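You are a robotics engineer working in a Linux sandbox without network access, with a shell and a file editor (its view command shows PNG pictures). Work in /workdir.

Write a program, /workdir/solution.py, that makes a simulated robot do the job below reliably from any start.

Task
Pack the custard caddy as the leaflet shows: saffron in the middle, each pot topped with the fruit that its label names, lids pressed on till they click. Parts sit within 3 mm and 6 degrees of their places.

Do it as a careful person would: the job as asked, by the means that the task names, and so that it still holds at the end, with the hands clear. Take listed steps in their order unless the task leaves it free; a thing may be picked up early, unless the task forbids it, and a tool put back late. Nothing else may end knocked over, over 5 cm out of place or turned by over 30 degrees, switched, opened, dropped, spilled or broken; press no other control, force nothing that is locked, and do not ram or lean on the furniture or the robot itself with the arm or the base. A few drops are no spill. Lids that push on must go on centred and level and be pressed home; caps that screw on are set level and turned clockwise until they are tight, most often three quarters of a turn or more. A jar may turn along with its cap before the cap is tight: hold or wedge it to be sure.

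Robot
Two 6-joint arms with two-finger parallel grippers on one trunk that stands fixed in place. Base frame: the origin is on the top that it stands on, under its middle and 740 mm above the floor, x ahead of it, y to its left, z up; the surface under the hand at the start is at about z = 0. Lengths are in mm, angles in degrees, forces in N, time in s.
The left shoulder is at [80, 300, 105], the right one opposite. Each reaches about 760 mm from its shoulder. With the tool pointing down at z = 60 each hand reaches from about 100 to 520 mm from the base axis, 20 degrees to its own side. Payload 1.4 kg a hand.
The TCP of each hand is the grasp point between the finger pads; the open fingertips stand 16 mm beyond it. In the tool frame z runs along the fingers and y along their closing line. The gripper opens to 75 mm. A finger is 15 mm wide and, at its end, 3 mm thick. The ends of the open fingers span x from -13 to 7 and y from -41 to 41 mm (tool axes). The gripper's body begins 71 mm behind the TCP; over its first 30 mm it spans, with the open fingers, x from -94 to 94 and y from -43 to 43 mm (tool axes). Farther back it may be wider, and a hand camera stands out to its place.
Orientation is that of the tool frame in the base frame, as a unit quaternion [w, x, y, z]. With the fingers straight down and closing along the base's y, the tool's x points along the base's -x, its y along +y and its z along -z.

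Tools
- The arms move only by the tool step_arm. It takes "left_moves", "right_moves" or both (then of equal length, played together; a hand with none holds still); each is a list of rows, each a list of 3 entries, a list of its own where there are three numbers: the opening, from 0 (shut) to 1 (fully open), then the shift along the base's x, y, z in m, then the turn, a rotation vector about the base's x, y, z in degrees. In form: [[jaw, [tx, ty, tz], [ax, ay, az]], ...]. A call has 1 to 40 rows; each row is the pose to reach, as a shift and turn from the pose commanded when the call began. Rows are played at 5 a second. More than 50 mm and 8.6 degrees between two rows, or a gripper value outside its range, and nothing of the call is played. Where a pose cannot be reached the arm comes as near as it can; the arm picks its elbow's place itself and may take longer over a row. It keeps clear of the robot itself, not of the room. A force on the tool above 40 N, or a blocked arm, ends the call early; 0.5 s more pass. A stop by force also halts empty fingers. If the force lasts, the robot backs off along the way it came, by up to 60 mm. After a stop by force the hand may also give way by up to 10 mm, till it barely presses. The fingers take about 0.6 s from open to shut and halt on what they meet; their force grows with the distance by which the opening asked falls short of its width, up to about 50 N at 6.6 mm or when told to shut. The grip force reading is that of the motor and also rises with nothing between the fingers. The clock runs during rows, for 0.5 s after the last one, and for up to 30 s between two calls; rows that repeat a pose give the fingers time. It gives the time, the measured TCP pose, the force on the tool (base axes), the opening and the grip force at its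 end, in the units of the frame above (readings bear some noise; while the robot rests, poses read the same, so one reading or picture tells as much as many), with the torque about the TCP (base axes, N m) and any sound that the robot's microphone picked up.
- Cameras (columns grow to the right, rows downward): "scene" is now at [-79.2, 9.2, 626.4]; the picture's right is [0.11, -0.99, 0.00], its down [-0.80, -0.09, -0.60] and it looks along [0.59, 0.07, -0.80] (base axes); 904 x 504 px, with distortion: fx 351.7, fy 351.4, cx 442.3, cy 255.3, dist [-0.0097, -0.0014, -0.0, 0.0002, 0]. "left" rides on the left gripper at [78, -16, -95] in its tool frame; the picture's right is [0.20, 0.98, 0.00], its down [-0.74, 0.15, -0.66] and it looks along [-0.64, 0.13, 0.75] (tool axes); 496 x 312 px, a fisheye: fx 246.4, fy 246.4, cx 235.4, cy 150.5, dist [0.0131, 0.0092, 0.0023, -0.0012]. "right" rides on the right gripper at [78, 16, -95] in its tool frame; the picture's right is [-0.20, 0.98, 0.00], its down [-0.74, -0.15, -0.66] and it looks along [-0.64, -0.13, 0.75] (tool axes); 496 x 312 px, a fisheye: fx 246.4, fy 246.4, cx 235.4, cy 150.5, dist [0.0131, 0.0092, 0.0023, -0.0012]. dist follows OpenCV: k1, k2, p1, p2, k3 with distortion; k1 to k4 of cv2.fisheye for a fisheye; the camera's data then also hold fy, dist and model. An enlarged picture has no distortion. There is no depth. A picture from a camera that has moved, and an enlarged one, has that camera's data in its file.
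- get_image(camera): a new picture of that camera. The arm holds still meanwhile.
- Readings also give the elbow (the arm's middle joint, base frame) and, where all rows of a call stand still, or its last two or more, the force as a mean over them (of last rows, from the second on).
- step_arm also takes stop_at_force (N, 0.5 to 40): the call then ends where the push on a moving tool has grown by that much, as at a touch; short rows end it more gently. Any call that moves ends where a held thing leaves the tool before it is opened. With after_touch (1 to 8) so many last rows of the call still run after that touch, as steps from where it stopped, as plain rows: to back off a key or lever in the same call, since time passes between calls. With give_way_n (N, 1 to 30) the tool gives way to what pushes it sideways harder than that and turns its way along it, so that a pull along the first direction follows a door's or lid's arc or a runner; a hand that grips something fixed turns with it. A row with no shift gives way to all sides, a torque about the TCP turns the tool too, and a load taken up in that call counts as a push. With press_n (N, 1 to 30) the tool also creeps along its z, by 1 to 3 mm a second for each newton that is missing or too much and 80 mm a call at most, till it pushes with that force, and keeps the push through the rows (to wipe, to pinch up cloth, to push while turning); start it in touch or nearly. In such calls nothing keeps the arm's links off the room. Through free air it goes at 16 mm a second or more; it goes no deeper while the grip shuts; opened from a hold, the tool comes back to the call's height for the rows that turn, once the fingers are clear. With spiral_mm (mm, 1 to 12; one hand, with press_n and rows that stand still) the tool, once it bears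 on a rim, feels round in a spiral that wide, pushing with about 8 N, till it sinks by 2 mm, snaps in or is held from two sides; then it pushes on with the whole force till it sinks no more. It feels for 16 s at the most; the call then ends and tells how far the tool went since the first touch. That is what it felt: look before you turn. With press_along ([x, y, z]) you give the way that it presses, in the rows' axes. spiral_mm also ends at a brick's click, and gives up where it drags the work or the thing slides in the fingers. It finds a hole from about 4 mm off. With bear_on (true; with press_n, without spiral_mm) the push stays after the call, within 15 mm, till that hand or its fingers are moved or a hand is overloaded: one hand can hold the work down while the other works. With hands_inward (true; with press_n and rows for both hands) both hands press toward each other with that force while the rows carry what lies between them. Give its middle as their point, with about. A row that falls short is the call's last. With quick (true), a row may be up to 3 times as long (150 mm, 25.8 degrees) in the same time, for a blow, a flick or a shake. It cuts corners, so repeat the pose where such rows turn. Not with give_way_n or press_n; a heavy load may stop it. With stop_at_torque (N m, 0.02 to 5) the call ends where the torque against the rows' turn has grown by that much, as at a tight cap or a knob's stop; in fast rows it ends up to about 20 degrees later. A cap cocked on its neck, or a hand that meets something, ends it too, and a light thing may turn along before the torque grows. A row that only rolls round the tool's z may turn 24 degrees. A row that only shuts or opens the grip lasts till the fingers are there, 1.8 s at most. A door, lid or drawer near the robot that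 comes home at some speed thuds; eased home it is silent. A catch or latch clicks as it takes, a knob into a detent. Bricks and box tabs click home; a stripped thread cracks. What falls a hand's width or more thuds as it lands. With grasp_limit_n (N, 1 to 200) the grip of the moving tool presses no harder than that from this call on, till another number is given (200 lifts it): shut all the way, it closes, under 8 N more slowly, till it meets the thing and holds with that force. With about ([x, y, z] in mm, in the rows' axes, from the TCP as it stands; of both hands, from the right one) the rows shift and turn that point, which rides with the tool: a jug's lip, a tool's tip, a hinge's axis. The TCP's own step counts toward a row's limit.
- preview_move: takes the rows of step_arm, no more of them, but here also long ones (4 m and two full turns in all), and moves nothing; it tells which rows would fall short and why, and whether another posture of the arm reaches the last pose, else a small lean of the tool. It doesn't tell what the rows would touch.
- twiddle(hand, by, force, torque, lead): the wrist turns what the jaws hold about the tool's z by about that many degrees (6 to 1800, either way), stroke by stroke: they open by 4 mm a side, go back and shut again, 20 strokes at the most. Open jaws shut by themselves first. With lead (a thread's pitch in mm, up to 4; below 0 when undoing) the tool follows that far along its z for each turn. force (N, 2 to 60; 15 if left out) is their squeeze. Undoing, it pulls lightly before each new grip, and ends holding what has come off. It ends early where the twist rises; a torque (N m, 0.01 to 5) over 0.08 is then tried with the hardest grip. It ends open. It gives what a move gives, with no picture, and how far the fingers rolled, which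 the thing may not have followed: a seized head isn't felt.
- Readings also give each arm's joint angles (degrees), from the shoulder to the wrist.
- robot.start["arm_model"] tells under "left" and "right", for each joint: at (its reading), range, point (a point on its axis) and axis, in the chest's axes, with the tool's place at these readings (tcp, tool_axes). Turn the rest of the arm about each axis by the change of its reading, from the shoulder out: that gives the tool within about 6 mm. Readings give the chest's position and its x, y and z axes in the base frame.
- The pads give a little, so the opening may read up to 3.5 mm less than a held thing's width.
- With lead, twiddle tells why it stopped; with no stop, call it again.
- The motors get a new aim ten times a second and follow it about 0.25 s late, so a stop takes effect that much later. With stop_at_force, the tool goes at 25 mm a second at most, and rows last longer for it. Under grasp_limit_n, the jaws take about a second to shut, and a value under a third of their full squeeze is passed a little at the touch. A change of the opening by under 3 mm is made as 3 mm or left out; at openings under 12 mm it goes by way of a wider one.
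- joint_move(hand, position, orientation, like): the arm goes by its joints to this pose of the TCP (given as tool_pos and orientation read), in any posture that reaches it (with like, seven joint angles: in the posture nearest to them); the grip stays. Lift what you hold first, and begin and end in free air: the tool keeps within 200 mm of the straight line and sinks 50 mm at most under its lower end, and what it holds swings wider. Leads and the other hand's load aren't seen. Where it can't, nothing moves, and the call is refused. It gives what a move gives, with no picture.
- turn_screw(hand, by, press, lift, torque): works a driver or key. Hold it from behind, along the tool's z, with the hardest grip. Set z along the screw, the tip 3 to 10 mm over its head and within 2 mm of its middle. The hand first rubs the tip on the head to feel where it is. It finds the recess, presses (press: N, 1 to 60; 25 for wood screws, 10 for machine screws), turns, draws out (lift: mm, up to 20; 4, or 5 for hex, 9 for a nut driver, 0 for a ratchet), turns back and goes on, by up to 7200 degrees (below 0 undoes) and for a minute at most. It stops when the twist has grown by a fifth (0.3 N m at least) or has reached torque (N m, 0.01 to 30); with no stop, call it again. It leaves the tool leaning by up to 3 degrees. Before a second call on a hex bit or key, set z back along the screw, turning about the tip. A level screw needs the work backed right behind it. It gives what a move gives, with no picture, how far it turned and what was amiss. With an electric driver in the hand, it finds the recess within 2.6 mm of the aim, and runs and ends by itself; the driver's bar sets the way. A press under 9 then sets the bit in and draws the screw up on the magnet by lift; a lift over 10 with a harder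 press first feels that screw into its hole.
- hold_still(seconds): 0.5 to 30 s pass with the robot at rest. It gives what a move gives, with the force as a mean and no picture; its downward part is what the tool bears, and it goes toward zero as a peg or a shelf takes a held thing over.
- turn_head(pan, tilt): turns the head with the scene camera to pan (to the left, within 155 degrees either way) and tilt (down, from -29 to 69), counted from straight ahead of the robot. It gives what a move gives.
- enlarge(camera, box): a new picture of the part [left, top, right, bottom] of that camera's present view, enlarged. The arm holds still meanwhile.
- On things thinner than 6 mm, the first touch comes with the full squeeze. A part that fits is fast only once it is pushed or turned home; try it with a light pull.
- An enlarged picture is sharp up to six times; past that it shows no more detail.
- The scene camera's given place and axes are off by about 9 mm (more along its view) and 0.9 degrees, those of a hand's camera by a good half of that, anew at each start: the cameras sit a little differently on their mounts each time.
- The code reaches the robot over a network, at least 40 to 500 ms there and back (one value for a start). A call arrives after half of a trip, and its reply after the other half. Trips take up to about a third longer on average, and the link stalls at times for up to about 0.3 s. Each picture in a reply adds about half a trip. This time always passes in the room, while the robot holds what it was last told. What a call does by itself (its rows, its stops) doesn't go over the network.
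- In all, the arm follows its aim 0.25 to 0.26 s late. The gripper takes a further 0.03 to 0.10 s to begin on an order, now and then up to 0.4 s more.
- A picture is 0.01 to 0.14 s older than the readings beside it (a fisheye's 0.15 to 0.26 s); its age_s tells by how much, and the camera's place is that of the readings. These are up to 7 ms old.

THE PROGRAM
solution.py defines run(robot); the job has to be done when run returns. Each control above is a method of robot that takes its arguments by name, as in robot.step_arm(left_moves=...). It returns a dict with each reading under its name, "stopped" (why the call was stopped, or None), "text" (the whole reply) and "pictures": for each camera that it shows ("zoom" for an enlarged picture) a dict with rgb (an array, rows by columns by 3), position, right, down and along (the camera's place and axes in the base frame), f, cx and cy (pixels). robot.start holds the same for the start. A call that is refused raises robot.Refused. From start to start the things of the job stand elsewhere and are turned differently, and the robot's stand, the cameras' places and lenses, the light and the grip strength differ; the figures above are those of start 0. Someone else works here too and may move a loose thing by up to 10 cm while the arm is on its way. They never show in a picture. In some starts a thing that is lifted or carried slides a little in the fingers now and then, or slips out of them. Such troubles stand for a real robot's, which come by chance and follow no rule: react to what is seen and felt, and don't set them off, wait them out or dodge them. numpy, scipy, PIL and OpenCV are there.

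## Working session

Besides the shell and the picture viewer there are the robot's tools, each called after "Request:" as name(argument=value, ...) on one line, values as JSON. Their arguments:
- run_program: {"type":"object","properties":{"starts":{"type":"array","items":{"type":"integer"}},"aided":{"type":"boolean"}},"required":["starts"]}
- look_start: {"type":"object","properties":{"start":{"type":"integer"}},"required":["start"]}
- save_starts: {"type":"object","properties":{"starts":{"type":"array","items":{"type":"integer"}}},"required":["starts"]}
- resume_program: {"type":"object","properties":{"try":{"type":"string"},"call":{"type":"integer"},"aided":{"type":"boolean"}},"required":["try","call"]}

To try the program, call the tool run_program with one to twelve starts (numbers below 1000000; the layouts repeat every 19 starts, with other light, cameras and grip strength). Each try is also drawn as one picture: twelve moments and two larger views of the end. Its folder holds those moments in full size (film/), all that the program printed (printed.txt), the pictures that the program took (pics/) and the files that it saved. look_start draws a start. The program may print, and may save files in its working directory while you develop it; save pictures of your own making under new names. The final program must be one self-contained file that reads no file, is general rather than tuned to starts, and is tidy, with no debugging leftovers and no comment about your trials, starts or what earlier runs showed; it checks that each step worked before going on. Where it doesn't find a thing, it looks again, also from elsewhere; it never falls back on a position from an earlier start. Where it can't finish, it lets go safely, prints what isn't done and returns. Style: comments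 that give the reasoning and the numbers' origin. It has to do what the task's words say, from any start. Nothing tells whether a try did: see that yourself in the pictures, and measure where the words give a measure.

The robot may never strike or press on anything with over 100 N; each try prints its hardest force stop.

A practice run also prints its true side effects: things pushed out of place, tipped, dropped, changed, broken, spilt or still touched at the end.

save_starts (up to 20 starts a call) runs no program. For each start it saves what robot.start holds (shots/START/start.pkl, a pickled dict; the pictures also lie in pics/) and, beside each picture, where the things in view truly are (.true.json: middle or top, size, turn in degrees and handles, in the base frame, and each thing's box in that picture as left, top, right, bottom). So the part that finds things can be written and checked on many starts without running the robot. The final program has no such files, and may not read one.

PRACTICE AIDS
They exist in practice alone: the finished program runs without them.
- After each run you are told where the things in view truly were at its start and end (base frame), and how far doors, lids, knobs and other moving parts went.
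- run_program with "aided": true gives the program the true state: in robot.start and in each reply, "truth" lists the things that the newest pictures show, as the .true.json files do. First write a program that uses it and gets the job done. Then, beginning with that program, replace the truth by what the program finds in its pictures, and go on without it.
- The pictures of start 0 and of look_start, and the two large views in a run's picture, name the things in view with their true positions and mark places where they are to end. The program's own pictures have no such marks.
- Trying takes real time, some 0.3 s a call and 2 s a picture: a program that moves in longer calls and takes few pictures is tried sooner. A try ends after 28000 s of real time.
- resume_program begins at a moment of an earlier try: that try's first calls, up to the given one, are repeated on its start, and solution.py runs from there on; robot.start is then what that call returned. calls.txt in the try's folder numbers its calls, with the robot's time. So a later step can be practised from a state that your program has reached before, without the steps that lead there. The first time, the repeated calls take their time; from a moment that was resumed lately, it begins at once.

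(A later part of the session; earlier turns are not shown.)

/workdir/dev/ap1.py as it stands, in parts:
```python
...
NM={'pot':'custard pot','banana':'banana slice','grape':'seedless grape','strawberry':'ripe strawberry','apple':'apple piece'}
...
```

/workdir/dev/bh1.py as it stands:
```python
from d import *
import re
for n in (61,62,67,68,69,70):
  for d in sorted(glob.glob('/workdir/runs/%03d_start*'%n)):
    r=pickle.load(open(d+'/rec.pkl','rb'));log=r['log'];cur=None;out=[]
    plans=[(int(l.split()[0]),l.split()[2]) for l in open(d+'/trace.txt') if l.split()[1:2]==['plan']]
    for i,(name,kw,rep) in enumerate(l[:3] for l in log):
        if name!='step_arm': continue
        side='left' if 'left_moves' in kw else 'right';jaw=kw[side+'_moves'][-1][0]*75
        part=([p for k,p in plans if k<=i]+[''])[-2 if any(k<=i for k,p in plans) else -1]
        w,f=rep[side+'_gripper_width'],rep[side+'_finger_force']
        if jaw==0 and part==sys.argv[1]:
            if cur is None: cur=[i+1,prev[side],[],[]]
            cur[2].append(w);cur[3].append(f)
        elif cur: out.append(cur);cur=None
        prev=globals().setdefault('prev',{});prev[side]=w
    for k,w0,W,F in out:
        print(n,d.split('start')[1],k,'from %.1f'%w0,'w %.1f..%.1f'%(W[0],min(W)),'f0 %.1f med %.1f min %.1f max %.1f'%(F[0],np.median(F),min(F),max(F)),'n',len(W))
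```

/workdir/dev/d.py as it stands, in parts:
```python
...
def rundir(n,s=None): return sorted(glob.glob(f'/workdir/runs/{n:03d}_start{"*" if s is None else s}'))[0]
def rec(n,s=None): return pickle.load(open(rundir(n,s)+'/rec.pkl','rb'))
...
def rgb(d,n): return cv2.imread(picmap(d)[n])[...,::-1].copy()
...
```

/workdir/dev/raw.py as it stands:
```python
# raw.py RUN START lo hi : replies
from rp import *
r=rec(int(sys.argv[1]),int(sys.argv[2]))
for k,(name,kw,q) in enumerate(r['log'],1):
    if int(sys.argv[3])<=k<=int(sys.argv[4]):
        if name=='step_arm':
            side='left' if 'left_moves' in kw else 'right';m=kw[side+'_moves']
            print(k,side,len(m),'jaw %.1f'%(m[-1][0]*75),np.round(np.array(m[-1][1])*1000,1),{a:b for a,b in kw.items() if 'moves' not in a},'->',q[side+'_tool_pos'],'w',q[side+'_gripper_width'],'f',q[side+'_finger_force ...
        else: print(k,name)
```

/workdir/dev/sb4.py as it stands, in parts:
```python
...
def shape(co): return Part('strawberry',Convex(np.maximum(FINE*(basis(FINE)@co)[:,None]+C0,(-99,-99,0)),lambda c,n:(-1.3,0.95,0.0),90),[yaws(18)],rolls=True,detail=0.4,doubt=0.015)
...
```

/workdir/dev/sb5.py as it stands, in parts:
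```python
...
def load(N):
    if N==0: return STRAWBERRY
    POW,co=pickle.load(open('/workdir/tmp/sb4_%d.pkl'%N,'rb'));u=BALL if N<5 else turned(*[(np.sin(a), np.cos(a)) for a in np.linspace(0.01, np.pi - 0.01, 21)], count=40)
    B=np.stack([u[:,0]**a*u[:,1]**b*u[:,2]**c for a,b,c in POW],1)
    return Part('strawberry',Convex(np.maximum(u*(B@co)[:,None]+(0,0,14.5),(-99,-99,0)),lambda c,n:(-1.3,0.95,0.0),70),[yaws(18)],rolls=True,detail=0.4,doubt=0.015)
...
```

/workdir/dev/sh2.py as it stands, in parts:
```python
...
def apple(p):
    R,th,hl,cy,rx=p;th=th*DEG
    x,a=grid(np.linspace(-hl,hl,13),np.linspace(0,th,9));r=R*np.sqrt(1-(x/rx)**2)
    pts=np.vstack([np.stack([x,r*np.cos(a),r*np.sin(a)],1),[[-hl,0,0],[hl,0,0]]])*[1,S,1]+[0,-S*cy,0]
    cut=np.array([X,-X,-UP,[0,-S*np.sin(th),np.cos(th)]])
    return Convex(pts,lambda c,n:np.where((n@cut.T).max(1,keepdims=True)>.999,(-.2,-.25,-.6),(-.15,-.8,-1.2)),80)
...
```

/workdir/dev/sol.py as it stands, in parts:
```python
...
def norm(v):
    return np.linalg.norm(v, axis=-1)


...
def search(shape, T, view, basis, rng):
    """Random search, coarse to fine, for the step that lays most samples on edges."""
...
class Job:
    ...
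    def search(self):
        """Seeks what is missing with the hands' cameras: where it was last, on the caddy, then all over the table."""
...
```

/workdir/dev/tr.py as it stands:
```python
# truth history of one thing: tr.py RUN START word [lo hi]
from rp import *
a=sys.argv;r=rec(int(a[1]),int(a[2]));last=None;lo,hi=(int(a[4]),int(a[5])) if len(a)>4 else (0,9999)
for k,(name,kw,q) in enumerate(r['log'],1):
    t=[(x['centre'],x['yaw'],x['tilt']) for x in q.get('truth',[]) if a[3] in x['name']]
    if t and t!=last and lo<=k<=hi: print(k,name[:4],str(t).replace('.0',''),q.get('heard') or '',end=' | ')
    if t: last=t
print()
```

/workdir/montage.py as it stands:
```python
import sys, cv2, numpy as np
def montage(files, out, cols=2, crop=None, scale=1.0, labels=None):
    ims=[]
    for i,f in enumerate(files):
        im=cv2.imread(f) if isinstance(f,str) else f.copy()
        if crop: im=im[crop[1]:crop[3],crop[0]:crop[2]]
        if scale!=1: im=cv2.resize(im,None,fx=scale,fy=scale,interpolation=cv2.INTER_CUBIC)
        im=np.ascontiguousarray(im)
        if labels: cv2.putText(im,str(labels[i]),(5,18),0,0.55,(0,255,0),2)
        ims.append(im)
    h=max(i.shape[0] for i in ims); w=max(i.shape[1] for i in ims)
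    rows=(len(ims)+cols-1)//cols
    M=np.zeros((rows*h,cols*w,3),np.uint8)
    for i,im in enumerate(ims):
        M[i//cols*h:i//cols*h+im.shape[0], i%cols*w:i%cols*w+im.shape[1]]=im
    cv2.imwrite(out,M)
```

```bash
cd /workdir/dev; cat > v3.py <<'E'
from d import *
d=rundir(70,341);L=[]
for k in (377,381,388):
    im=rgb(d,k)[...,::-1];L.append(cv2.resize(im,None,fx=600/im.shape[1],fy=600/im.shape[1],interpolation=cv2.INTER_AREA))
h=max(x.shape[0] for x in L);cv2.imwrite('/workdir/tmp/m0.png',np.hstack([np.pad(x,((0,h-x.shape[0]),(0,0),(0,0))) for x in L]))
E
python3 v3.py; python3 tr.py 70 341 banana 366 392 | cut -c1-200;  python3 tr.py 70 341 pot 376 392 | cut -c1-300 | head
```

```text
368 step [([171, 393, 8], 71, 0)]  | 369 step [([171, 394, 48], 71, 1)]  | 371 step [([340, 132, 108], 31, 1)]  | 372 step [([302, 13, 88], 20, 1)]  | 375 step [([299, 14, 74], 20, 2)]  | 378 step [([
```

View /workdir/tmp/m0.png

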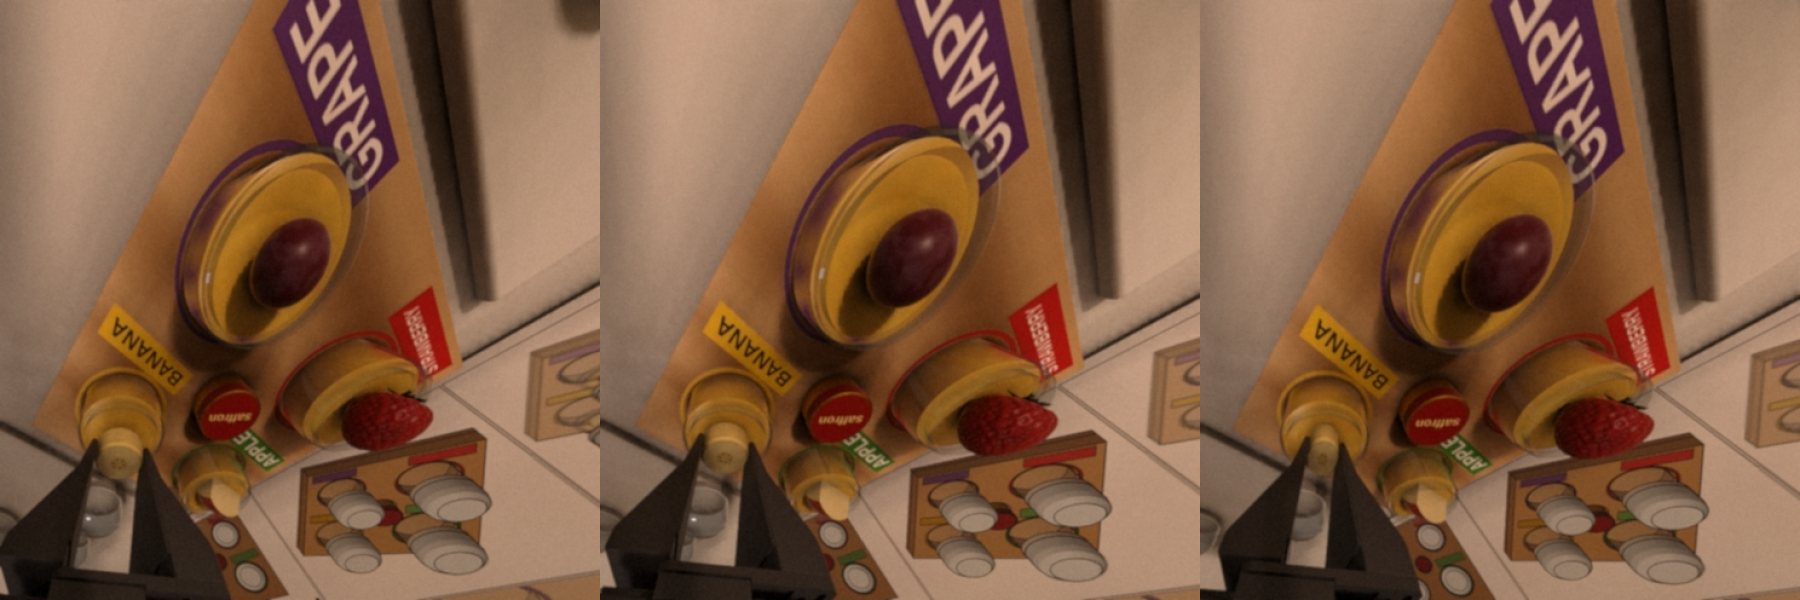

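```bash
cd /workdir/dev; python3 tr.py 70 341 banana 374 392 | tr '|' '\n'; python3 tr.py 70 341 "custard pot" 374 392 | tr '|' '\n' | cut -c1-200; grep "^37[0-9]\|^38[0-9]" ../runs/070_start341/trace.txt
```

```text
375 step [([299, 14, 74], 20, 2)]  
 378 step [([298, 15, 64], 20, 2)]  
 379 step [([298, 14, 64], 20, 2)]  
 380 step [([299, 13, 64], 20, 2)]  
 382 step [([300, 15, 63], 19, 0)]  
 383 step [([300, 13, 64], 18, 0)]  
 384 step [([300, 14, 63], 18, 0)]  
 385 step [([298, 14, 63], 18, 0)]  
 386 step [([299, 12, 66], 18, 0)]  
 387 step [([299, 14, 63], 18, 0)]  
 389 step [([300, 14, 115], 18, 0)]  
 390 step [([206, 19, 116], -59, 7)]  
 391 step [([186, 22, 30], -76, 8)]  
 392 step [([187, 21, 8], -79, 1)]  
 

370 in hand banana sc 0.84 sh 0.66 d [-0.2 -0.1 -0.2] [-1.  -1.5 -0.1] tilt 3 (0.84 0.84)
373 in hand banana sc 0.93 sh 0.66 d [-0.   0.1 -0.2] [-1.7 -0.4 -0. ] tilt 1 (0.93 0.91)
374 caddy caddy sc 0.64 sh 0.41 d [-0.7 -0.3 -0.1] [-0.2 -0.1  0.1] tilt 0
376 in hand banana sc 0.89 sh 0.66 d [-0.1  0.1 -0.2] [-1.8 -0.3  0. ] tilt 0 (0.89 0.88)
377 caddy caddy sc 0.64 sh 0.44 d [0.  0.1 0.2] [-0.1  0.  -0. ] tilt 0
381 caddy caddy sc 0.64 sh 0.42 d [0.6 0.6 0.2] [-0.1 -0.   0.1] tilt 1
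388 caddy caddy sc 0.64 sh 0.44 d [-0.5 -0.4  0.5] [-0.1 -0.1  0.1] tilt 1
388 slip banana at [292.   8.  65.]: None
388 TROUBLE the banana slipped in the fingers
```

```bash
cd /workdir/dev; for p in strawberry grape apple; do python3 bh1.py $p > ../tmp/bh_$p.txt; echo "$p $(wc -l < ../tmp/bh_$p.txt)"; awk '{split($7,a,"\\.\\."); if ((a[1]-a[2]>1 && a[2]>5) || ($15>6.5 && a[2]>5)) print}' ../tmp/bh_$p.txt; done
cat > bh4.py <<'E'
from ap1 import *
import re
out=[]
for n in (61,62,67,68,69,70):
  for d in sorted(glob.glob('/workdir/runs/%03d_start*'%n)):
    log=pickle.load(open(d+'/rec.pkl','rb'))['log'];L=[l for l in open(d+'/trace.txt')];part=None
    for i,l in enumerate(L):
        w=l.split()
        if w[1:2]==['plan']: part=w[2]
        if w[1:2]==['down'] and part==sys.argv[1]:
            k=int(w[0]);drop=float(re.search(r' w [\d.]+ ([\d.]+)',l).group(1))
            def tr(j):
                t=[x for x in log[j][2].get('truth') or [] if x['name']==NM[part]];return t[0] if t else None
            j0=k-1
            while j0>0 and log[j0][0]!='step_arm': j0-=1
            zs=[tr(j)['centre'][2] for j in range(k-8,k) if tr(j)];a=tr(k-1);b=tr(k+1)
            pl=[x for x in L[i:i+6] if ' placed ' in x]
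            if a and b: out.append((drop,min(zs),a['centre'][2],b['centre'][2],norm(np.array(a['centre'][:2])-b['centre'][:2]),a['tilt']))
A=np.array(out)
for dr in np.unique(A[:,0]):
    B=A[A[:,0]==dr];print(dr,len(B),'min z',np.sort(B[:,1]).astype(int).tolist(),'shift on release %.2f'%np.sqrt(np.mean(B[:,4]**2)))
E
python3 bh4.py banana
```

```text
strawberry 78
61 251 330 from 50.4 w 29.8..28.4 f0 1.1 med 3.3 min 1.0 max 3.8 n 12
61 255 302 from 49.7 w 27.4..27.4 f0 16.4 med 5.3 min 4.8 max 16.4 n 7
61 260 298 from 50.0 w 27.4..27.4 f0 6.8 med 5.3 min 5.0 max 6.8 n 8
67 301 201 from 50.3 w 28.1..28.1 f0 6.8 med 5.3 min 4.4 max 6.8 n 7
69 334 328 from 36.2 w 27.5..27.5 f0 17.2 med 4.9 min 4.4 max 17.2 n 11
grape 86
61 257 324 from 41.6 w 20.8..20.8 f0 17.5 med 5.5 min 5.0 max 17.5 n 8
69 333 339 from 41.8 w 21.2..20.9 f0 9.1 med 5.4 min 5.1 max 9.1 n 14
70 344 301 from 43.4 w 20.3..20.3 f0 6.8 med 5.5 min 5.3 max 6.8 n 8
apple 108
61 250 190 from 56.3 w 35.4..35.4 f0 5.8 med 6.3 min 5.5 max 6.7 n 7
61 254 196 from 56.1 w 35.3..35.3 f0 7.4 med 7.1 min 6.4 max 7.4 n 5
61 258 205 from 44.3 w 35.3..35.3 f0 6.9 med 6.7 min 6.4 max 7.0 n 5
61 260 268 from 56.6 w 35.1..35.1 f0 7.0 med 7.0 min 6.5 max 7.3 n 6
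62 262 210 from 55.9 w 35.4..35.4 f0 7.3 med 7.2 min 6.6 max 8.0 n 5
62 264 218 from 44.2 w 35.3..35.3 f0 6.5 med 6.7 min 6.1 max 7.0 n 9
62 265 378 from 44.4 w 35.3..35.3 f0 7.2 med 7.2 min 7.0 max 7.7 n 7
62 270 201 from 56.1 w 35.3..35.3 f0 6.9 med 6.9 min 6.8 max 7.4 n 7
62 291 225 from 55.9 w 35.4..35.4 f0 6.2 med 6.3 min 5.9 max 6.8 n 5
67 317 214 from 56.5 w 35.2..35.2 f0 6.8 med 6.8 min 6.5 max 7.2 n 7
68 321 305 from 44.5 w 35.2..35.2 f0 7.2 med 7.0 min 6.4 max 7.4 n 4
68 322 459 from 56.1 w 35.3..35.3 f0 6.6 med 7.1 min 6.6 max 7.6 n 13
68 324 371 from 56.0 w 35.3..35.3 f0 7.8 med 7.3 min 7.1 max 7.8 n 6
68 325 297 from 55.5 w 35.3..35.3 f0 6.9 med 6.2 min 5.7 max 6.9 n 6
68 328 498 from 55.7 w 35.4..35.4 f0 6.9 med 6.8 min 6.4 max 7.5 n 8
68 328 545 from 42.3 w 35.7..35.7 f0 7.3 med 7.3 min 7.1 max 7.8 n 7
68 328 577 from 44.7 w 35.4..35.4 f0 7.7 med 7.7 min 7.0 max 8.3 n 5
69 335 200 from 56.0 w 35.5..35.5 f0 6.4 med 6.5 min 6.3 max 6.9 n 6
69 336 213 from 56.5 w 35.3..35.3 f0 7.0 med 7.0 min 6.4 max 7.1 n 9
69 338 249 from 56.0 w 35.2..35.2 f0 6.9 med 7.1 min 6.0 max 7.5 n 6
69 338 268 from 56.4 w 35.2..35.2 f0 7.2 med 7.2 min 7.0 max 7.5 n 5
70 347 344 from 55.6 w 35.5..35.5 f0 6.7 med 6.7 min 6.5 max 7.2 n 5
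70 347 363 from 56.5 w 35.3..35.3 f0 7.5 med 6.7 min 6.2 max 7.5 n 6
70 348 202 from 42.0 w 22.2..22.2 f0 6.9 med 7.0 min 6.6 max 7.3 n 5
1.5 33 min z [63, 63, 63, 63, 63, 63, 63, 63, 63, 63, 63, 63, 63, 63, 63, 63, 63, 63, 63, 63, 63, 63, 63, 63, 63, 64, 64, 64, 64, 64, 64, 64, 65] shift on release 0.63
2.0 5 min z [63, 64, 65, 65, 67] shift on release 0.45
2.5 1 min z [63] shift on release 1.00
3.0 5 min z [63, 63, 64, 65, 66] shift on release 0.77
3.5 8 min z [63, 63, 63, 63, 65, 65, 67, 67] shift on release 0.79
4.0 2 min z [67, 68] shift on release 1.58
4.5 4 min z [63, 64, 64, 66] shift on release 0.71
5.0 4 min z [65, 66, 66, 69] shift on release 0.00
5.5 3 min z [67, 69, 71] shift on release 5.42
6.5 1 min z [70] shift on release 0.00
```

```bash
cd /workdir/dev; python3 - <<'E'
import cv2,numpy as np,glob
h=300
f=lambda im:cv2.resize(im,(int(im.shape[1]*h/im.shape[0]),h))
L=[f(cv2.imread(glob.glob('../runs/070_start341/dbg_%04d_*apple.jpg'%k)[0])) for k in (284,292,296,304,312)]
cv2.imwrite('../tmp/m0.png',np.hstack(L))
E
python3 raw.py 70 341 284 296 | grep -v enlarge | cut -c1-170; python3 tr.py 70 341 apple 284 296 | tr '|' '\n'; python3 bh4.py apple; for d in ../runs/06[12789]_* ../runs/070_*; do awk -v d=$(basename $d) '/ plan /{p=$3; pl=$0} / down / && p=="apple"{dn=$0; g=1} / placed apple/ && g{g=0; if ($0 !~ /TRUE tilt [0-3] /) {print d; print "  " pl; print "  " dn; print "  " $0}}' $d/trace.txt | cut -c1-200; done
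```

```text
286 right 3 jaw 0.0 [-0.1  1.3 -6.2] {} -> [400.7, 10.5, 89.2] w 35.9 f 2.9 F [1.8, 1.1, 0.9]  
287 right 3 jaw 0.0 [-0.8 -0.5 -4.2] {} -> [399.6, 11.4, 87.7] w 35.9 f 3.7 F [-0.1, -0.2, 1.2]  
288 right 3 jaw 0.0 [ 1.9 -1.1  1. ] {} -> [400.5, 10.4, 87.6] w 35.9 f 3.1 F [-0.7, -0.5, 0.0]  
290 right 4 jaw 42.0 [-0.8  0.7  1.5] {} -> [400.6, 11.1, 86.5] w 41.9 f 0.0 F [0.2, 0.3, 0.4]  
293 right 8 jaw 42.0 [ 0.8 -1.2 38.7] {} -> [401.0, 9.3, 124.5] w 41.9 f 0.0 F [-1.1, -0.7, -0.5]  
294 right 9 jaw 42.0 [-46.2  20.6  22.1] {} -> [355.5, 29.0, 145.0] w 41.9 f 0.0 F [0.7, 2.0, -0.2]  
286 step [([400, 16, 76], 179, 1)]  
 287 step [([400, 15, 75], 179, 1)]  
 290 step [([400, 14, 70], 178, 17)]  
 
3.0 1 min z [66] shift on release 0.00
5.0 13 min z [68, 68, 69, 69, 69, 69, 70, 70, 70, 71, 71, 72, 74] shift on release 1.18
5.5 3 min z [70, 71, 72] shift on release 0.00
6.0 4 min z [70, 72, 72, 72] shift on release 0.71
6.5 4 min z [71, 71, 71, 72] shift on release 1.32
7.0 10 min z [71, 71, 72, 73, 73, 73, 73, 74, 74, 74] shift on release 1.10
7.5 11 min z [70, 70, 70, 72, 73, 73, 73, 73, 74, 74, 75] shift on release 0.90
8.0 6 min z [72, 73, 74, 74, 74, 75] shift on release 1.00
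8.5 6 min z [72, 72, 73, 75, 75, 75] shift on release 1.47
9.0 5 min z [71, 73, 73, 74, 75] shift on release 1.41
9.5 6 min z [73, 74, 74, 75, 76, 77] shift on release 1.73
10.5 1 min z [74] shift on release 1.00
12.5 1 min z [77] shift on release 0.00
062_start263
  260 plan apple apple cost 5.5 right final (True, False, 0) lean 0 at [ 195. -465.   11.]
  285 down [0.6 0.5 1.1] [-0.2 -0.5 -0.1] F [1.4, 0.5, 3.6] w 35.5 7.0  
  288 placed apple sc 0.80 sh 0.99 d [-0.4  1.6  4. ] [ 2.6 -9.2 -1.5] tilt 10 (0.65 0.80) TRUE tilt 16 z [53.0, 86.0] local [-49.8  50.   70. ] yaw -3 seen [-49.6  48.4  69.9] yaw -2
062_start265
  293 plan apple apple cost 8.2 right final (True, False, 0) lean 22 at [ 208. -133.   21.]
  321 down [ 0.5 -0.7  1.4] [-0.1 -0.1 -0.1] F [-0.3, -0.3, -0.1] w 35.7 7.5  
  324 placed apple sc 0.93 sh 1.00 d [-0.1 -0.4  4. ] [11.9 -8.4 -0.2] tilt 15 (0.67 0.93) TRUE tilt 16 z [53.0, 86.0] local [-50.   50.5  70. ] yaw -3 seen [-49.9  50.4  69.9] yaw -1
067_start303
  267 plan apple apple cost 8.2 right final (True, False, 0) lean 22 at [ 203. -140.   21.]
  292 down [ 0.2 -0.2 -0.2] [ 0.2  0.  -0. ] F [-0.3, -0.7, -0.1] w 35.6 9.5  
  295 placed apple sc 0.90 sh 1.00 d [-0.2 -0.7  3.8] [14.6 -6.2  0.3] tilt 16 (0.58 0.90) TRUE tilt 17 z [53.0, 85.0] local [-50.   51.5  69. ] yaw -2 seen [-49.8  50.6  69.7] yaw -1
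068_start321
  357 plan apple apple cost 12.0 left final (True, False, 1) lean 15 at [368.  48.  69.]
  381 down [-0.1 -0.3  0.9] [ 0.1 -0.2 -0.2] F [-0.1, -0.2, 0.4] w 35.9 9.5  
  384 placed apple sc 0.83 sh 0.99 d [-1.3  0.6  5.4] [-6.2  8.4  4.2] tilt 10 (0.72 0.83) TRUE tilt 15 z [54.0, 86.0] local [-51.   49.5  70. ] yaw 1 seen [-50.5  48.6  71.3] yaw 4
068_start321
  388 plan apple apple cost 8.4 left final (True, False, 3) lean 15 at [372.  57.  66.]
  420 down [-0.3 -0.1  1.8] [ 0.  -0.3 -0. ] F [0.0, 0.6, 1.6] w 35.9 5.0  
  423 placed apple sc 0.88 sh 1.00 d [-1.2 -0.5  4.5] [ 2.6 11.5 -3.4] tilt 12 (0.66 0.88) TRUE tilt 17 z [53.0, 85.0] local [-50.   48.5  69. ] yaw 5 seen [-49.4  48.8  70.4] yaw -4
068_start328
  487 plan apple apple cost 6.6 right final (True, False, 0) lean 8 at [ 375. -240.   21.]
  512 down [-1.1  0.1  0.5] [-0.2  0.1  0. ] F [-1.5, -0.9, 0.2] w 35.4 8.5  
  515 placed apple sc 0.86 sh 1.00 d [-0.6 -0.3  4.1] [-19.    7.1  -0.7] tilt 20 (0.58 0.86) TRUE tilt 17 z [53.0, 86.0] local [-50.1  50.4  70. ] yaw -2 seen [-50.6  49.7  70. ] yaw -2
069_start331
  253 plan apple apple cost 8.6 right final (True, False, 0) lean 8 at [ 430. -374.   21.]
  281 down [0.8 0.4 0.4] [-0.  -0.4  0. ] F [0.9, -1.0, 1.6] w 35.7 8.5  
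  284 placed apple sc 0.97 sh 1.00 d [ 0.1 -0.2  5.1] [-13.2  -4.8   4.8] tilt 14 (0.68 0.97) TRUE tilt 17 z [53.0, 86.0] local [-49.1  51.4  70. ] yaw 1 seen [-50.   49.8  71. ] yaw 5
070_start341
  265 plan apple apple cost 8.2 right final (True, False, 0) lean 22 at [ 191. -144.   22.]
  289 down [ 0.4 -0.   0.7] [ 0.  -0.1  0.1] F [-0.7, -0.5, 0.0] w 35.9 8.5  
  292 placed apple sc 0.94 sh 1.00 d [-0.2 -0.8  4.5] [13.7 -7.8  0.5] tilt 16 (0.64 0.94) TRUE tilt 17 z [53.0, 86.0] local [-51.   50.5  70. ] yaw -2 seen [-49.7  50.8  70.4] yaw -0
```

View /workdir/tmp/m0.png

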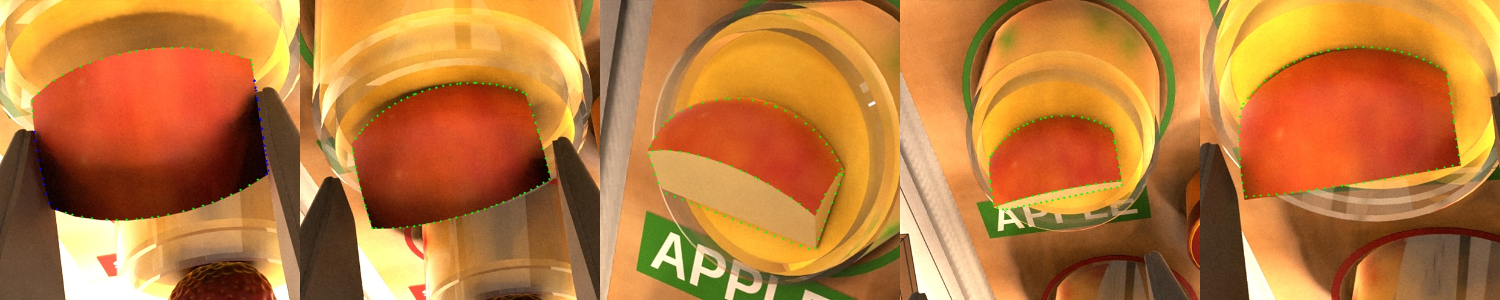

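```bash
cd /workdir; grep -n "def way_to_leave" -A26 src/80_plan.py; grep -v " caddy \| way " runs/070_start345/trace.txt | awk '$1>255 && $1<400' | grep -v "placed \(pot\|tin\)" | cut -c1-190; grep -B8 -A3 TROUBLE runs/070_start344/trace.txt | cut -c1-200
```

```text
184:def way_to_leave(model, load, goal, things):
185-    """The pose in which to leave a held part at a goal, given how it sits in the fingers."""
186-    part, hold = load.thing.shape, load.hold
187-    spins = np.arange(0, 360, 5) if goal.any_spin else np.array([0] if goal.final else [-10, 0, 10])
188-    poses, more = goal.pose @ pose(rot_about(UP, spins * DEG)), 0.0
189-    if not goal.final:
190-        lowest = place_of(goal.pose, part.hull.cloud)[:, 2].min()
191-        spot = np.r_[place_of(goal.pose, part.solid.middle)[:2], lowest]
192-        closing = (poses @ inv(load.grasp))[:, :3, 1]
193-        poses = resting(part, rot(TILTS[:, None, None] * DEG * closing) @ poses[:, :3, :3], spot)
194-        more = tilt_cost(TILTS)[:, None]
195-    # If the fingers come down on the caddy a little early, the part slides in the rest of the way.
196-    tools = shifted(poses, max(hold.drop, 3) * UP * goal.final) @ inv(load.grasp)
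197-    cost = more + effort(model, tools, hold.width + hold.play, things, strict=False, least_room=-1.5)
198-    return poses.reshape(-1, 4, 4)[np.argmin(cost)] if cost.min() < np.inf else None
199-
200-
201-def way_to_nudge(arms, thing, things):
202-    """An arm, a pose for its shut fingers behind a thing, and a level push that gives the thing more room."""
203-    cloud, best, least = thing.outline, None, np.inf
204-    pushes = ring(NUDGE, 0)
205-    rooms = clearances(pose(p=np.linspace(0, 1, 4)[:, None, None] * pushes), cloud, things)
206-    free = np.all(rooms > np.minimum(rooms[:, :1], 0) - 1.5, (0, 1))
207-    gains = np.sum(np.exp(-rooms[:, 0] / 10) - np.exp(-rooms[:, -1] / 10), 0)
208-    for push, gain in zip(pushes[free], gains[free]):
209-        turn, lean = grid(np.arange(0, 360, 90) * DEG, np.arange(-30, 31, 15) * DEG)
210-        axes = tool_axes(np.arctan2(push[1], push[0]) + turn, lean)
258 inspect banana sc 0.78 sh 1.00 d [0.8 0.5 0.6] [-0.8  0.7 -0. ] tilt 1
258 seeds [0.01, 0.01, 1.0]
260 inspect banana sc 0.85 sh 1.00 d [-0.8 -1.2  0.4] [ 0.8 -0.1 -0. ] tilt 0
266 inspect banana sc 0.83 sh 1.00 d [-0.2  0.3 -0.4] [ 0.1 -0.2  0. ] tilt 0
266 before grip [ 0.7 -1.   0.7] [-0.1  0.   0. ] F [0.0, 0.1, -0.4] w 48.5   
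267 gripped w 27.5 f 1.1
269 in hand banana sc 0.85 sh 0.70 d [-0.1  0.5 -0.5] [-1.5 -0.6 -0. ] tilt 1 (0.85 0.84)
269 TROUBLE the banana can't be put there from this grip
285 survey cad[360,24,14] gra[342,-150,21] ban[436,269,18] lem[369,195,20] lid[500,-262,27] lid[318,-412,29] lid[411,-319,31] lid[314,-310,31]
291 pinpoint banana [436. 269.  18.] t0 -> t1 value 0.75 TRUE off [2. 0. 2.] t0
294 placed apple sc 0.85 sh 1.00 d [-0.6  0.7 -0. ] [0.4 2.1 1.3] tilt 2 (0.85 0.88) TRUE tilt 0 z [55.0, 77.0] local [-50.9  48.6  66. ] yaw 2 seen [-50.7  49.4  65.9] yaw 1
297 placed strawberry sc 0.85 sh 1.00 d [ 0.6 -1.2  0. ] [ 0.   0.  -0.1] tilt 0 (0.85 0.87) TRUE tilt 0 z [55.0, 84.0] local [-48.2 -50.3  69. ] yaw 0 seen [-48.8 -49.5  69.7] yaw -0
309 plan banana banana cost 8.2 left final (True, True, 0) lean 15 at [436. 269.  20.]
312 inspect banana sc 0.81 sh 1.00 d [-0.2  1.4 -0.5] [ 0.5 -0.1 -0. ] tilt 1
312 seeds [0.0, -0.02, 1.0]
314 inspect banana sc 0.74 sh 1.00 d [-0.4  0.8 -0.5] [-0.1 -0.4 -0. ] tilt 1
319 inspect banana sc 0.82 sh 1.00 d [-0.3 -1.5  0.1] [-0.6  0.4  0. ] tilt 0
319 before grip [-0.4  1.5 -1.4] [ 0.5 -0.2 -0.3] F [0.2, -0.1, -0.7] w 48.5   
320 gripped w 27.8 f 1.1
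322 in hand banana sc 0.71 sh 0.71 d [-0.  -0.  -0.1] [0.4 0.2 0. ] tilt 1 (0.71 0.57)
324 in hand banana sc 0.90 sh 0.66 d [ 0.  -0.1 -0.1] [-1.  -1.8  0. ] tilt 2 (0.90 0.91)
325 TROUBLE the banana can't be put there from this grip
341 survey cad[360,24,14] ban[420,-197,18] gra[342,-151,21] lem[369,195,20] lid[500,-262,27] lid[318,-412,29] lid[411,-319,31] lid[314,-310,31]
347 pinpoint banana [ 420. -197.   18.] t0 -> t0 value 0.82 TRUE off [-2.  1.  1.] t0
351 placed apple sc 0.84 sh 1.00 d [-0.7  1.1 -0. ] [-0.   2.1  1.8] tilt 2 (0.84 0.85) TRUE tilt 0 z [55.0, 77.0] local [-50.9  48.6  66. ] yaw 2 seen [-51.1  49.2  65.9] yaw 2
354 placed strawberry sc 0.89 sh 1.00 d [ 0.4 -1.   0. ] [ 0.  0. -1.] tilt 0 (0.89 0.89) TRUE tilt 0 z [55.0, 84.0] local [-48.2 -50.3  69. ] yaw 0 seen [-49.  -49.8  69.7] yaw -1
365 plan banana banana cost 7.2 right final (True, True, 0) lean 15 at [ 419. -197.   19.]
369 inspect banana sc 0.81 sh 1.00 d [-0.4 -0.5 -0.1] [0.2 0.1 0. ] tilt 0
369 seeds [-0.0, -0.0, 1.0]
371 inspect banana sc 0.79 sh 1.00 d [ 0.2 -1.2  0.3] [-0.1  0.3  0. ] tilt 0
374 inspect banana sc 0.78 sh 1.00 d [-0.5  0.  -0.5] [-0.2 -1.5 -0. ] tilt 1
374 before grip [ 0.4 -0.5 -0.7] [-0.2  1.7 -0.1] F [0.5, -0.6, 0.2] w 48.0   
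375 gripped w 27.2 f 0.7
377 in hand banana sc 0.90 sh 0.63 d [0.3 0.1 0.2] [-0.2  0.1 -0. ] tilt 1 (0.90 0.90)
379 in hand banana sc 0.83 sh 0.64 d [-0.2  0.3 -0.1] [-1.4  1.1  0. ] tilt 2 (0.83 0.83)
382 in hand banana sc 0.84 sh 0.64 d [-0.2  0.2 -0.1] [-1.4  1.2  0. ] tilt 1 (0.84 0.85)
390 down [-0.9 -0.1 -0.3] [ 0.1  0.1 -0.1] F [0.3, 1.1, -1.2] w 27.2 3.5  
393 placed banana sc 0.81 sh 0.96 d [0.4 0.6 0. ] [-0.4  0.1  0. ] tilt 0 (0.81 0.82) TRUE tilt 0 z [55.0, 71.0] local [49.1 50.4 63. ] yaw -102 seen [49.4 50.4 63.2] yaw 145
397 placed banana sc 0.70 sh 1.00 d [0.7 0.8 0. ] [ 0.4 -0.   0. ] tilt 0 (0.70 0.80) TRUE tilt 0 z [55.0, 71.0] local [49.1 50.4 63. ] yaw -102 seen [49.2 50.7 63.2] yaw 145
397 plan grape grape cost 6.4 right final (True, True, 0) lean 0 at [ 342. -151.   21.]
307 caddy caddy sc 0.74 sh 0.47 d [-0.8  1.  -0.4] [0.1 0.1 0.1] tilt 0
309 in hand grape sc 0.71 sh 0.48 d [-0.5 -0.  -0.1] [-0.  -0.   0.9] tilt 0 (0.71 0.72)
310 caddy caddy sc 0.76 sh 0.47 d [ 0.4 -1.3  0.3] [-0.2  0.1 -0.2] tilt 0
314 caddy caddy sc 0.77 sh 0.45 d [-0.7  1.4 -0.2] [-0.  -0.2  0.4] tilt 0
314 down [ 0.1 -1.   0.6] [-0.2  0.2 -0. ] F [2.7, 2.5, 0.5] w 20.5 1.0  
316 caddy caddy sc 0.78 sh 0.44 d [-0.1  0.2 -0.1] [ 0.1  0.  -0. ] tilt 0
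317 placed grape sc 0.91 sh 0.70 d [-3.5 -3.   0. ] [ 0.   0.  19.6] tilt 0 (0.91 0.91) TRUE tilt 138 z [47.0, 85.0] local [ 52.1 -53.4  66. ] yaw -112 seen [ 52.9 -53.6  65.9] yaw 100
318 gripped w 22.0 f 1.7
321 TROUBLE the right arm was stopped: something is in its way
339 survey cad[340,-16,14] gra[389,-194,21] lem[371,184,20] lid[331,-444,21] lid[403,-297,31] lid[232,-253,27] lid[325,-270,31]
345 pinpoint grape [ 389. -194.   21.] t0 -> t0 value 0.86 TRUE off [0. 1. 2.] t138
348 caddy caddy sc 0.74 sh 0.43 d [ 0.2 -2.1  0.4] [-0.1 -0.1 -0.1] tilt 0
```

```bash
cd /workdir; wc -l src/*.py
```

```text
    20 src/00_head.py
    99 src/10_geometry.py
   136 src/20_kinematics.py
   326 src/30_edges.py
    79 src/35_solids.py
   297 src/40_shapes.py
   213 src/50_robot.py
   109 src/60_room.py
   285 src/70_survey.py
   222 src/80_plan.py
   771 src/90_job.py
  2557 total
```

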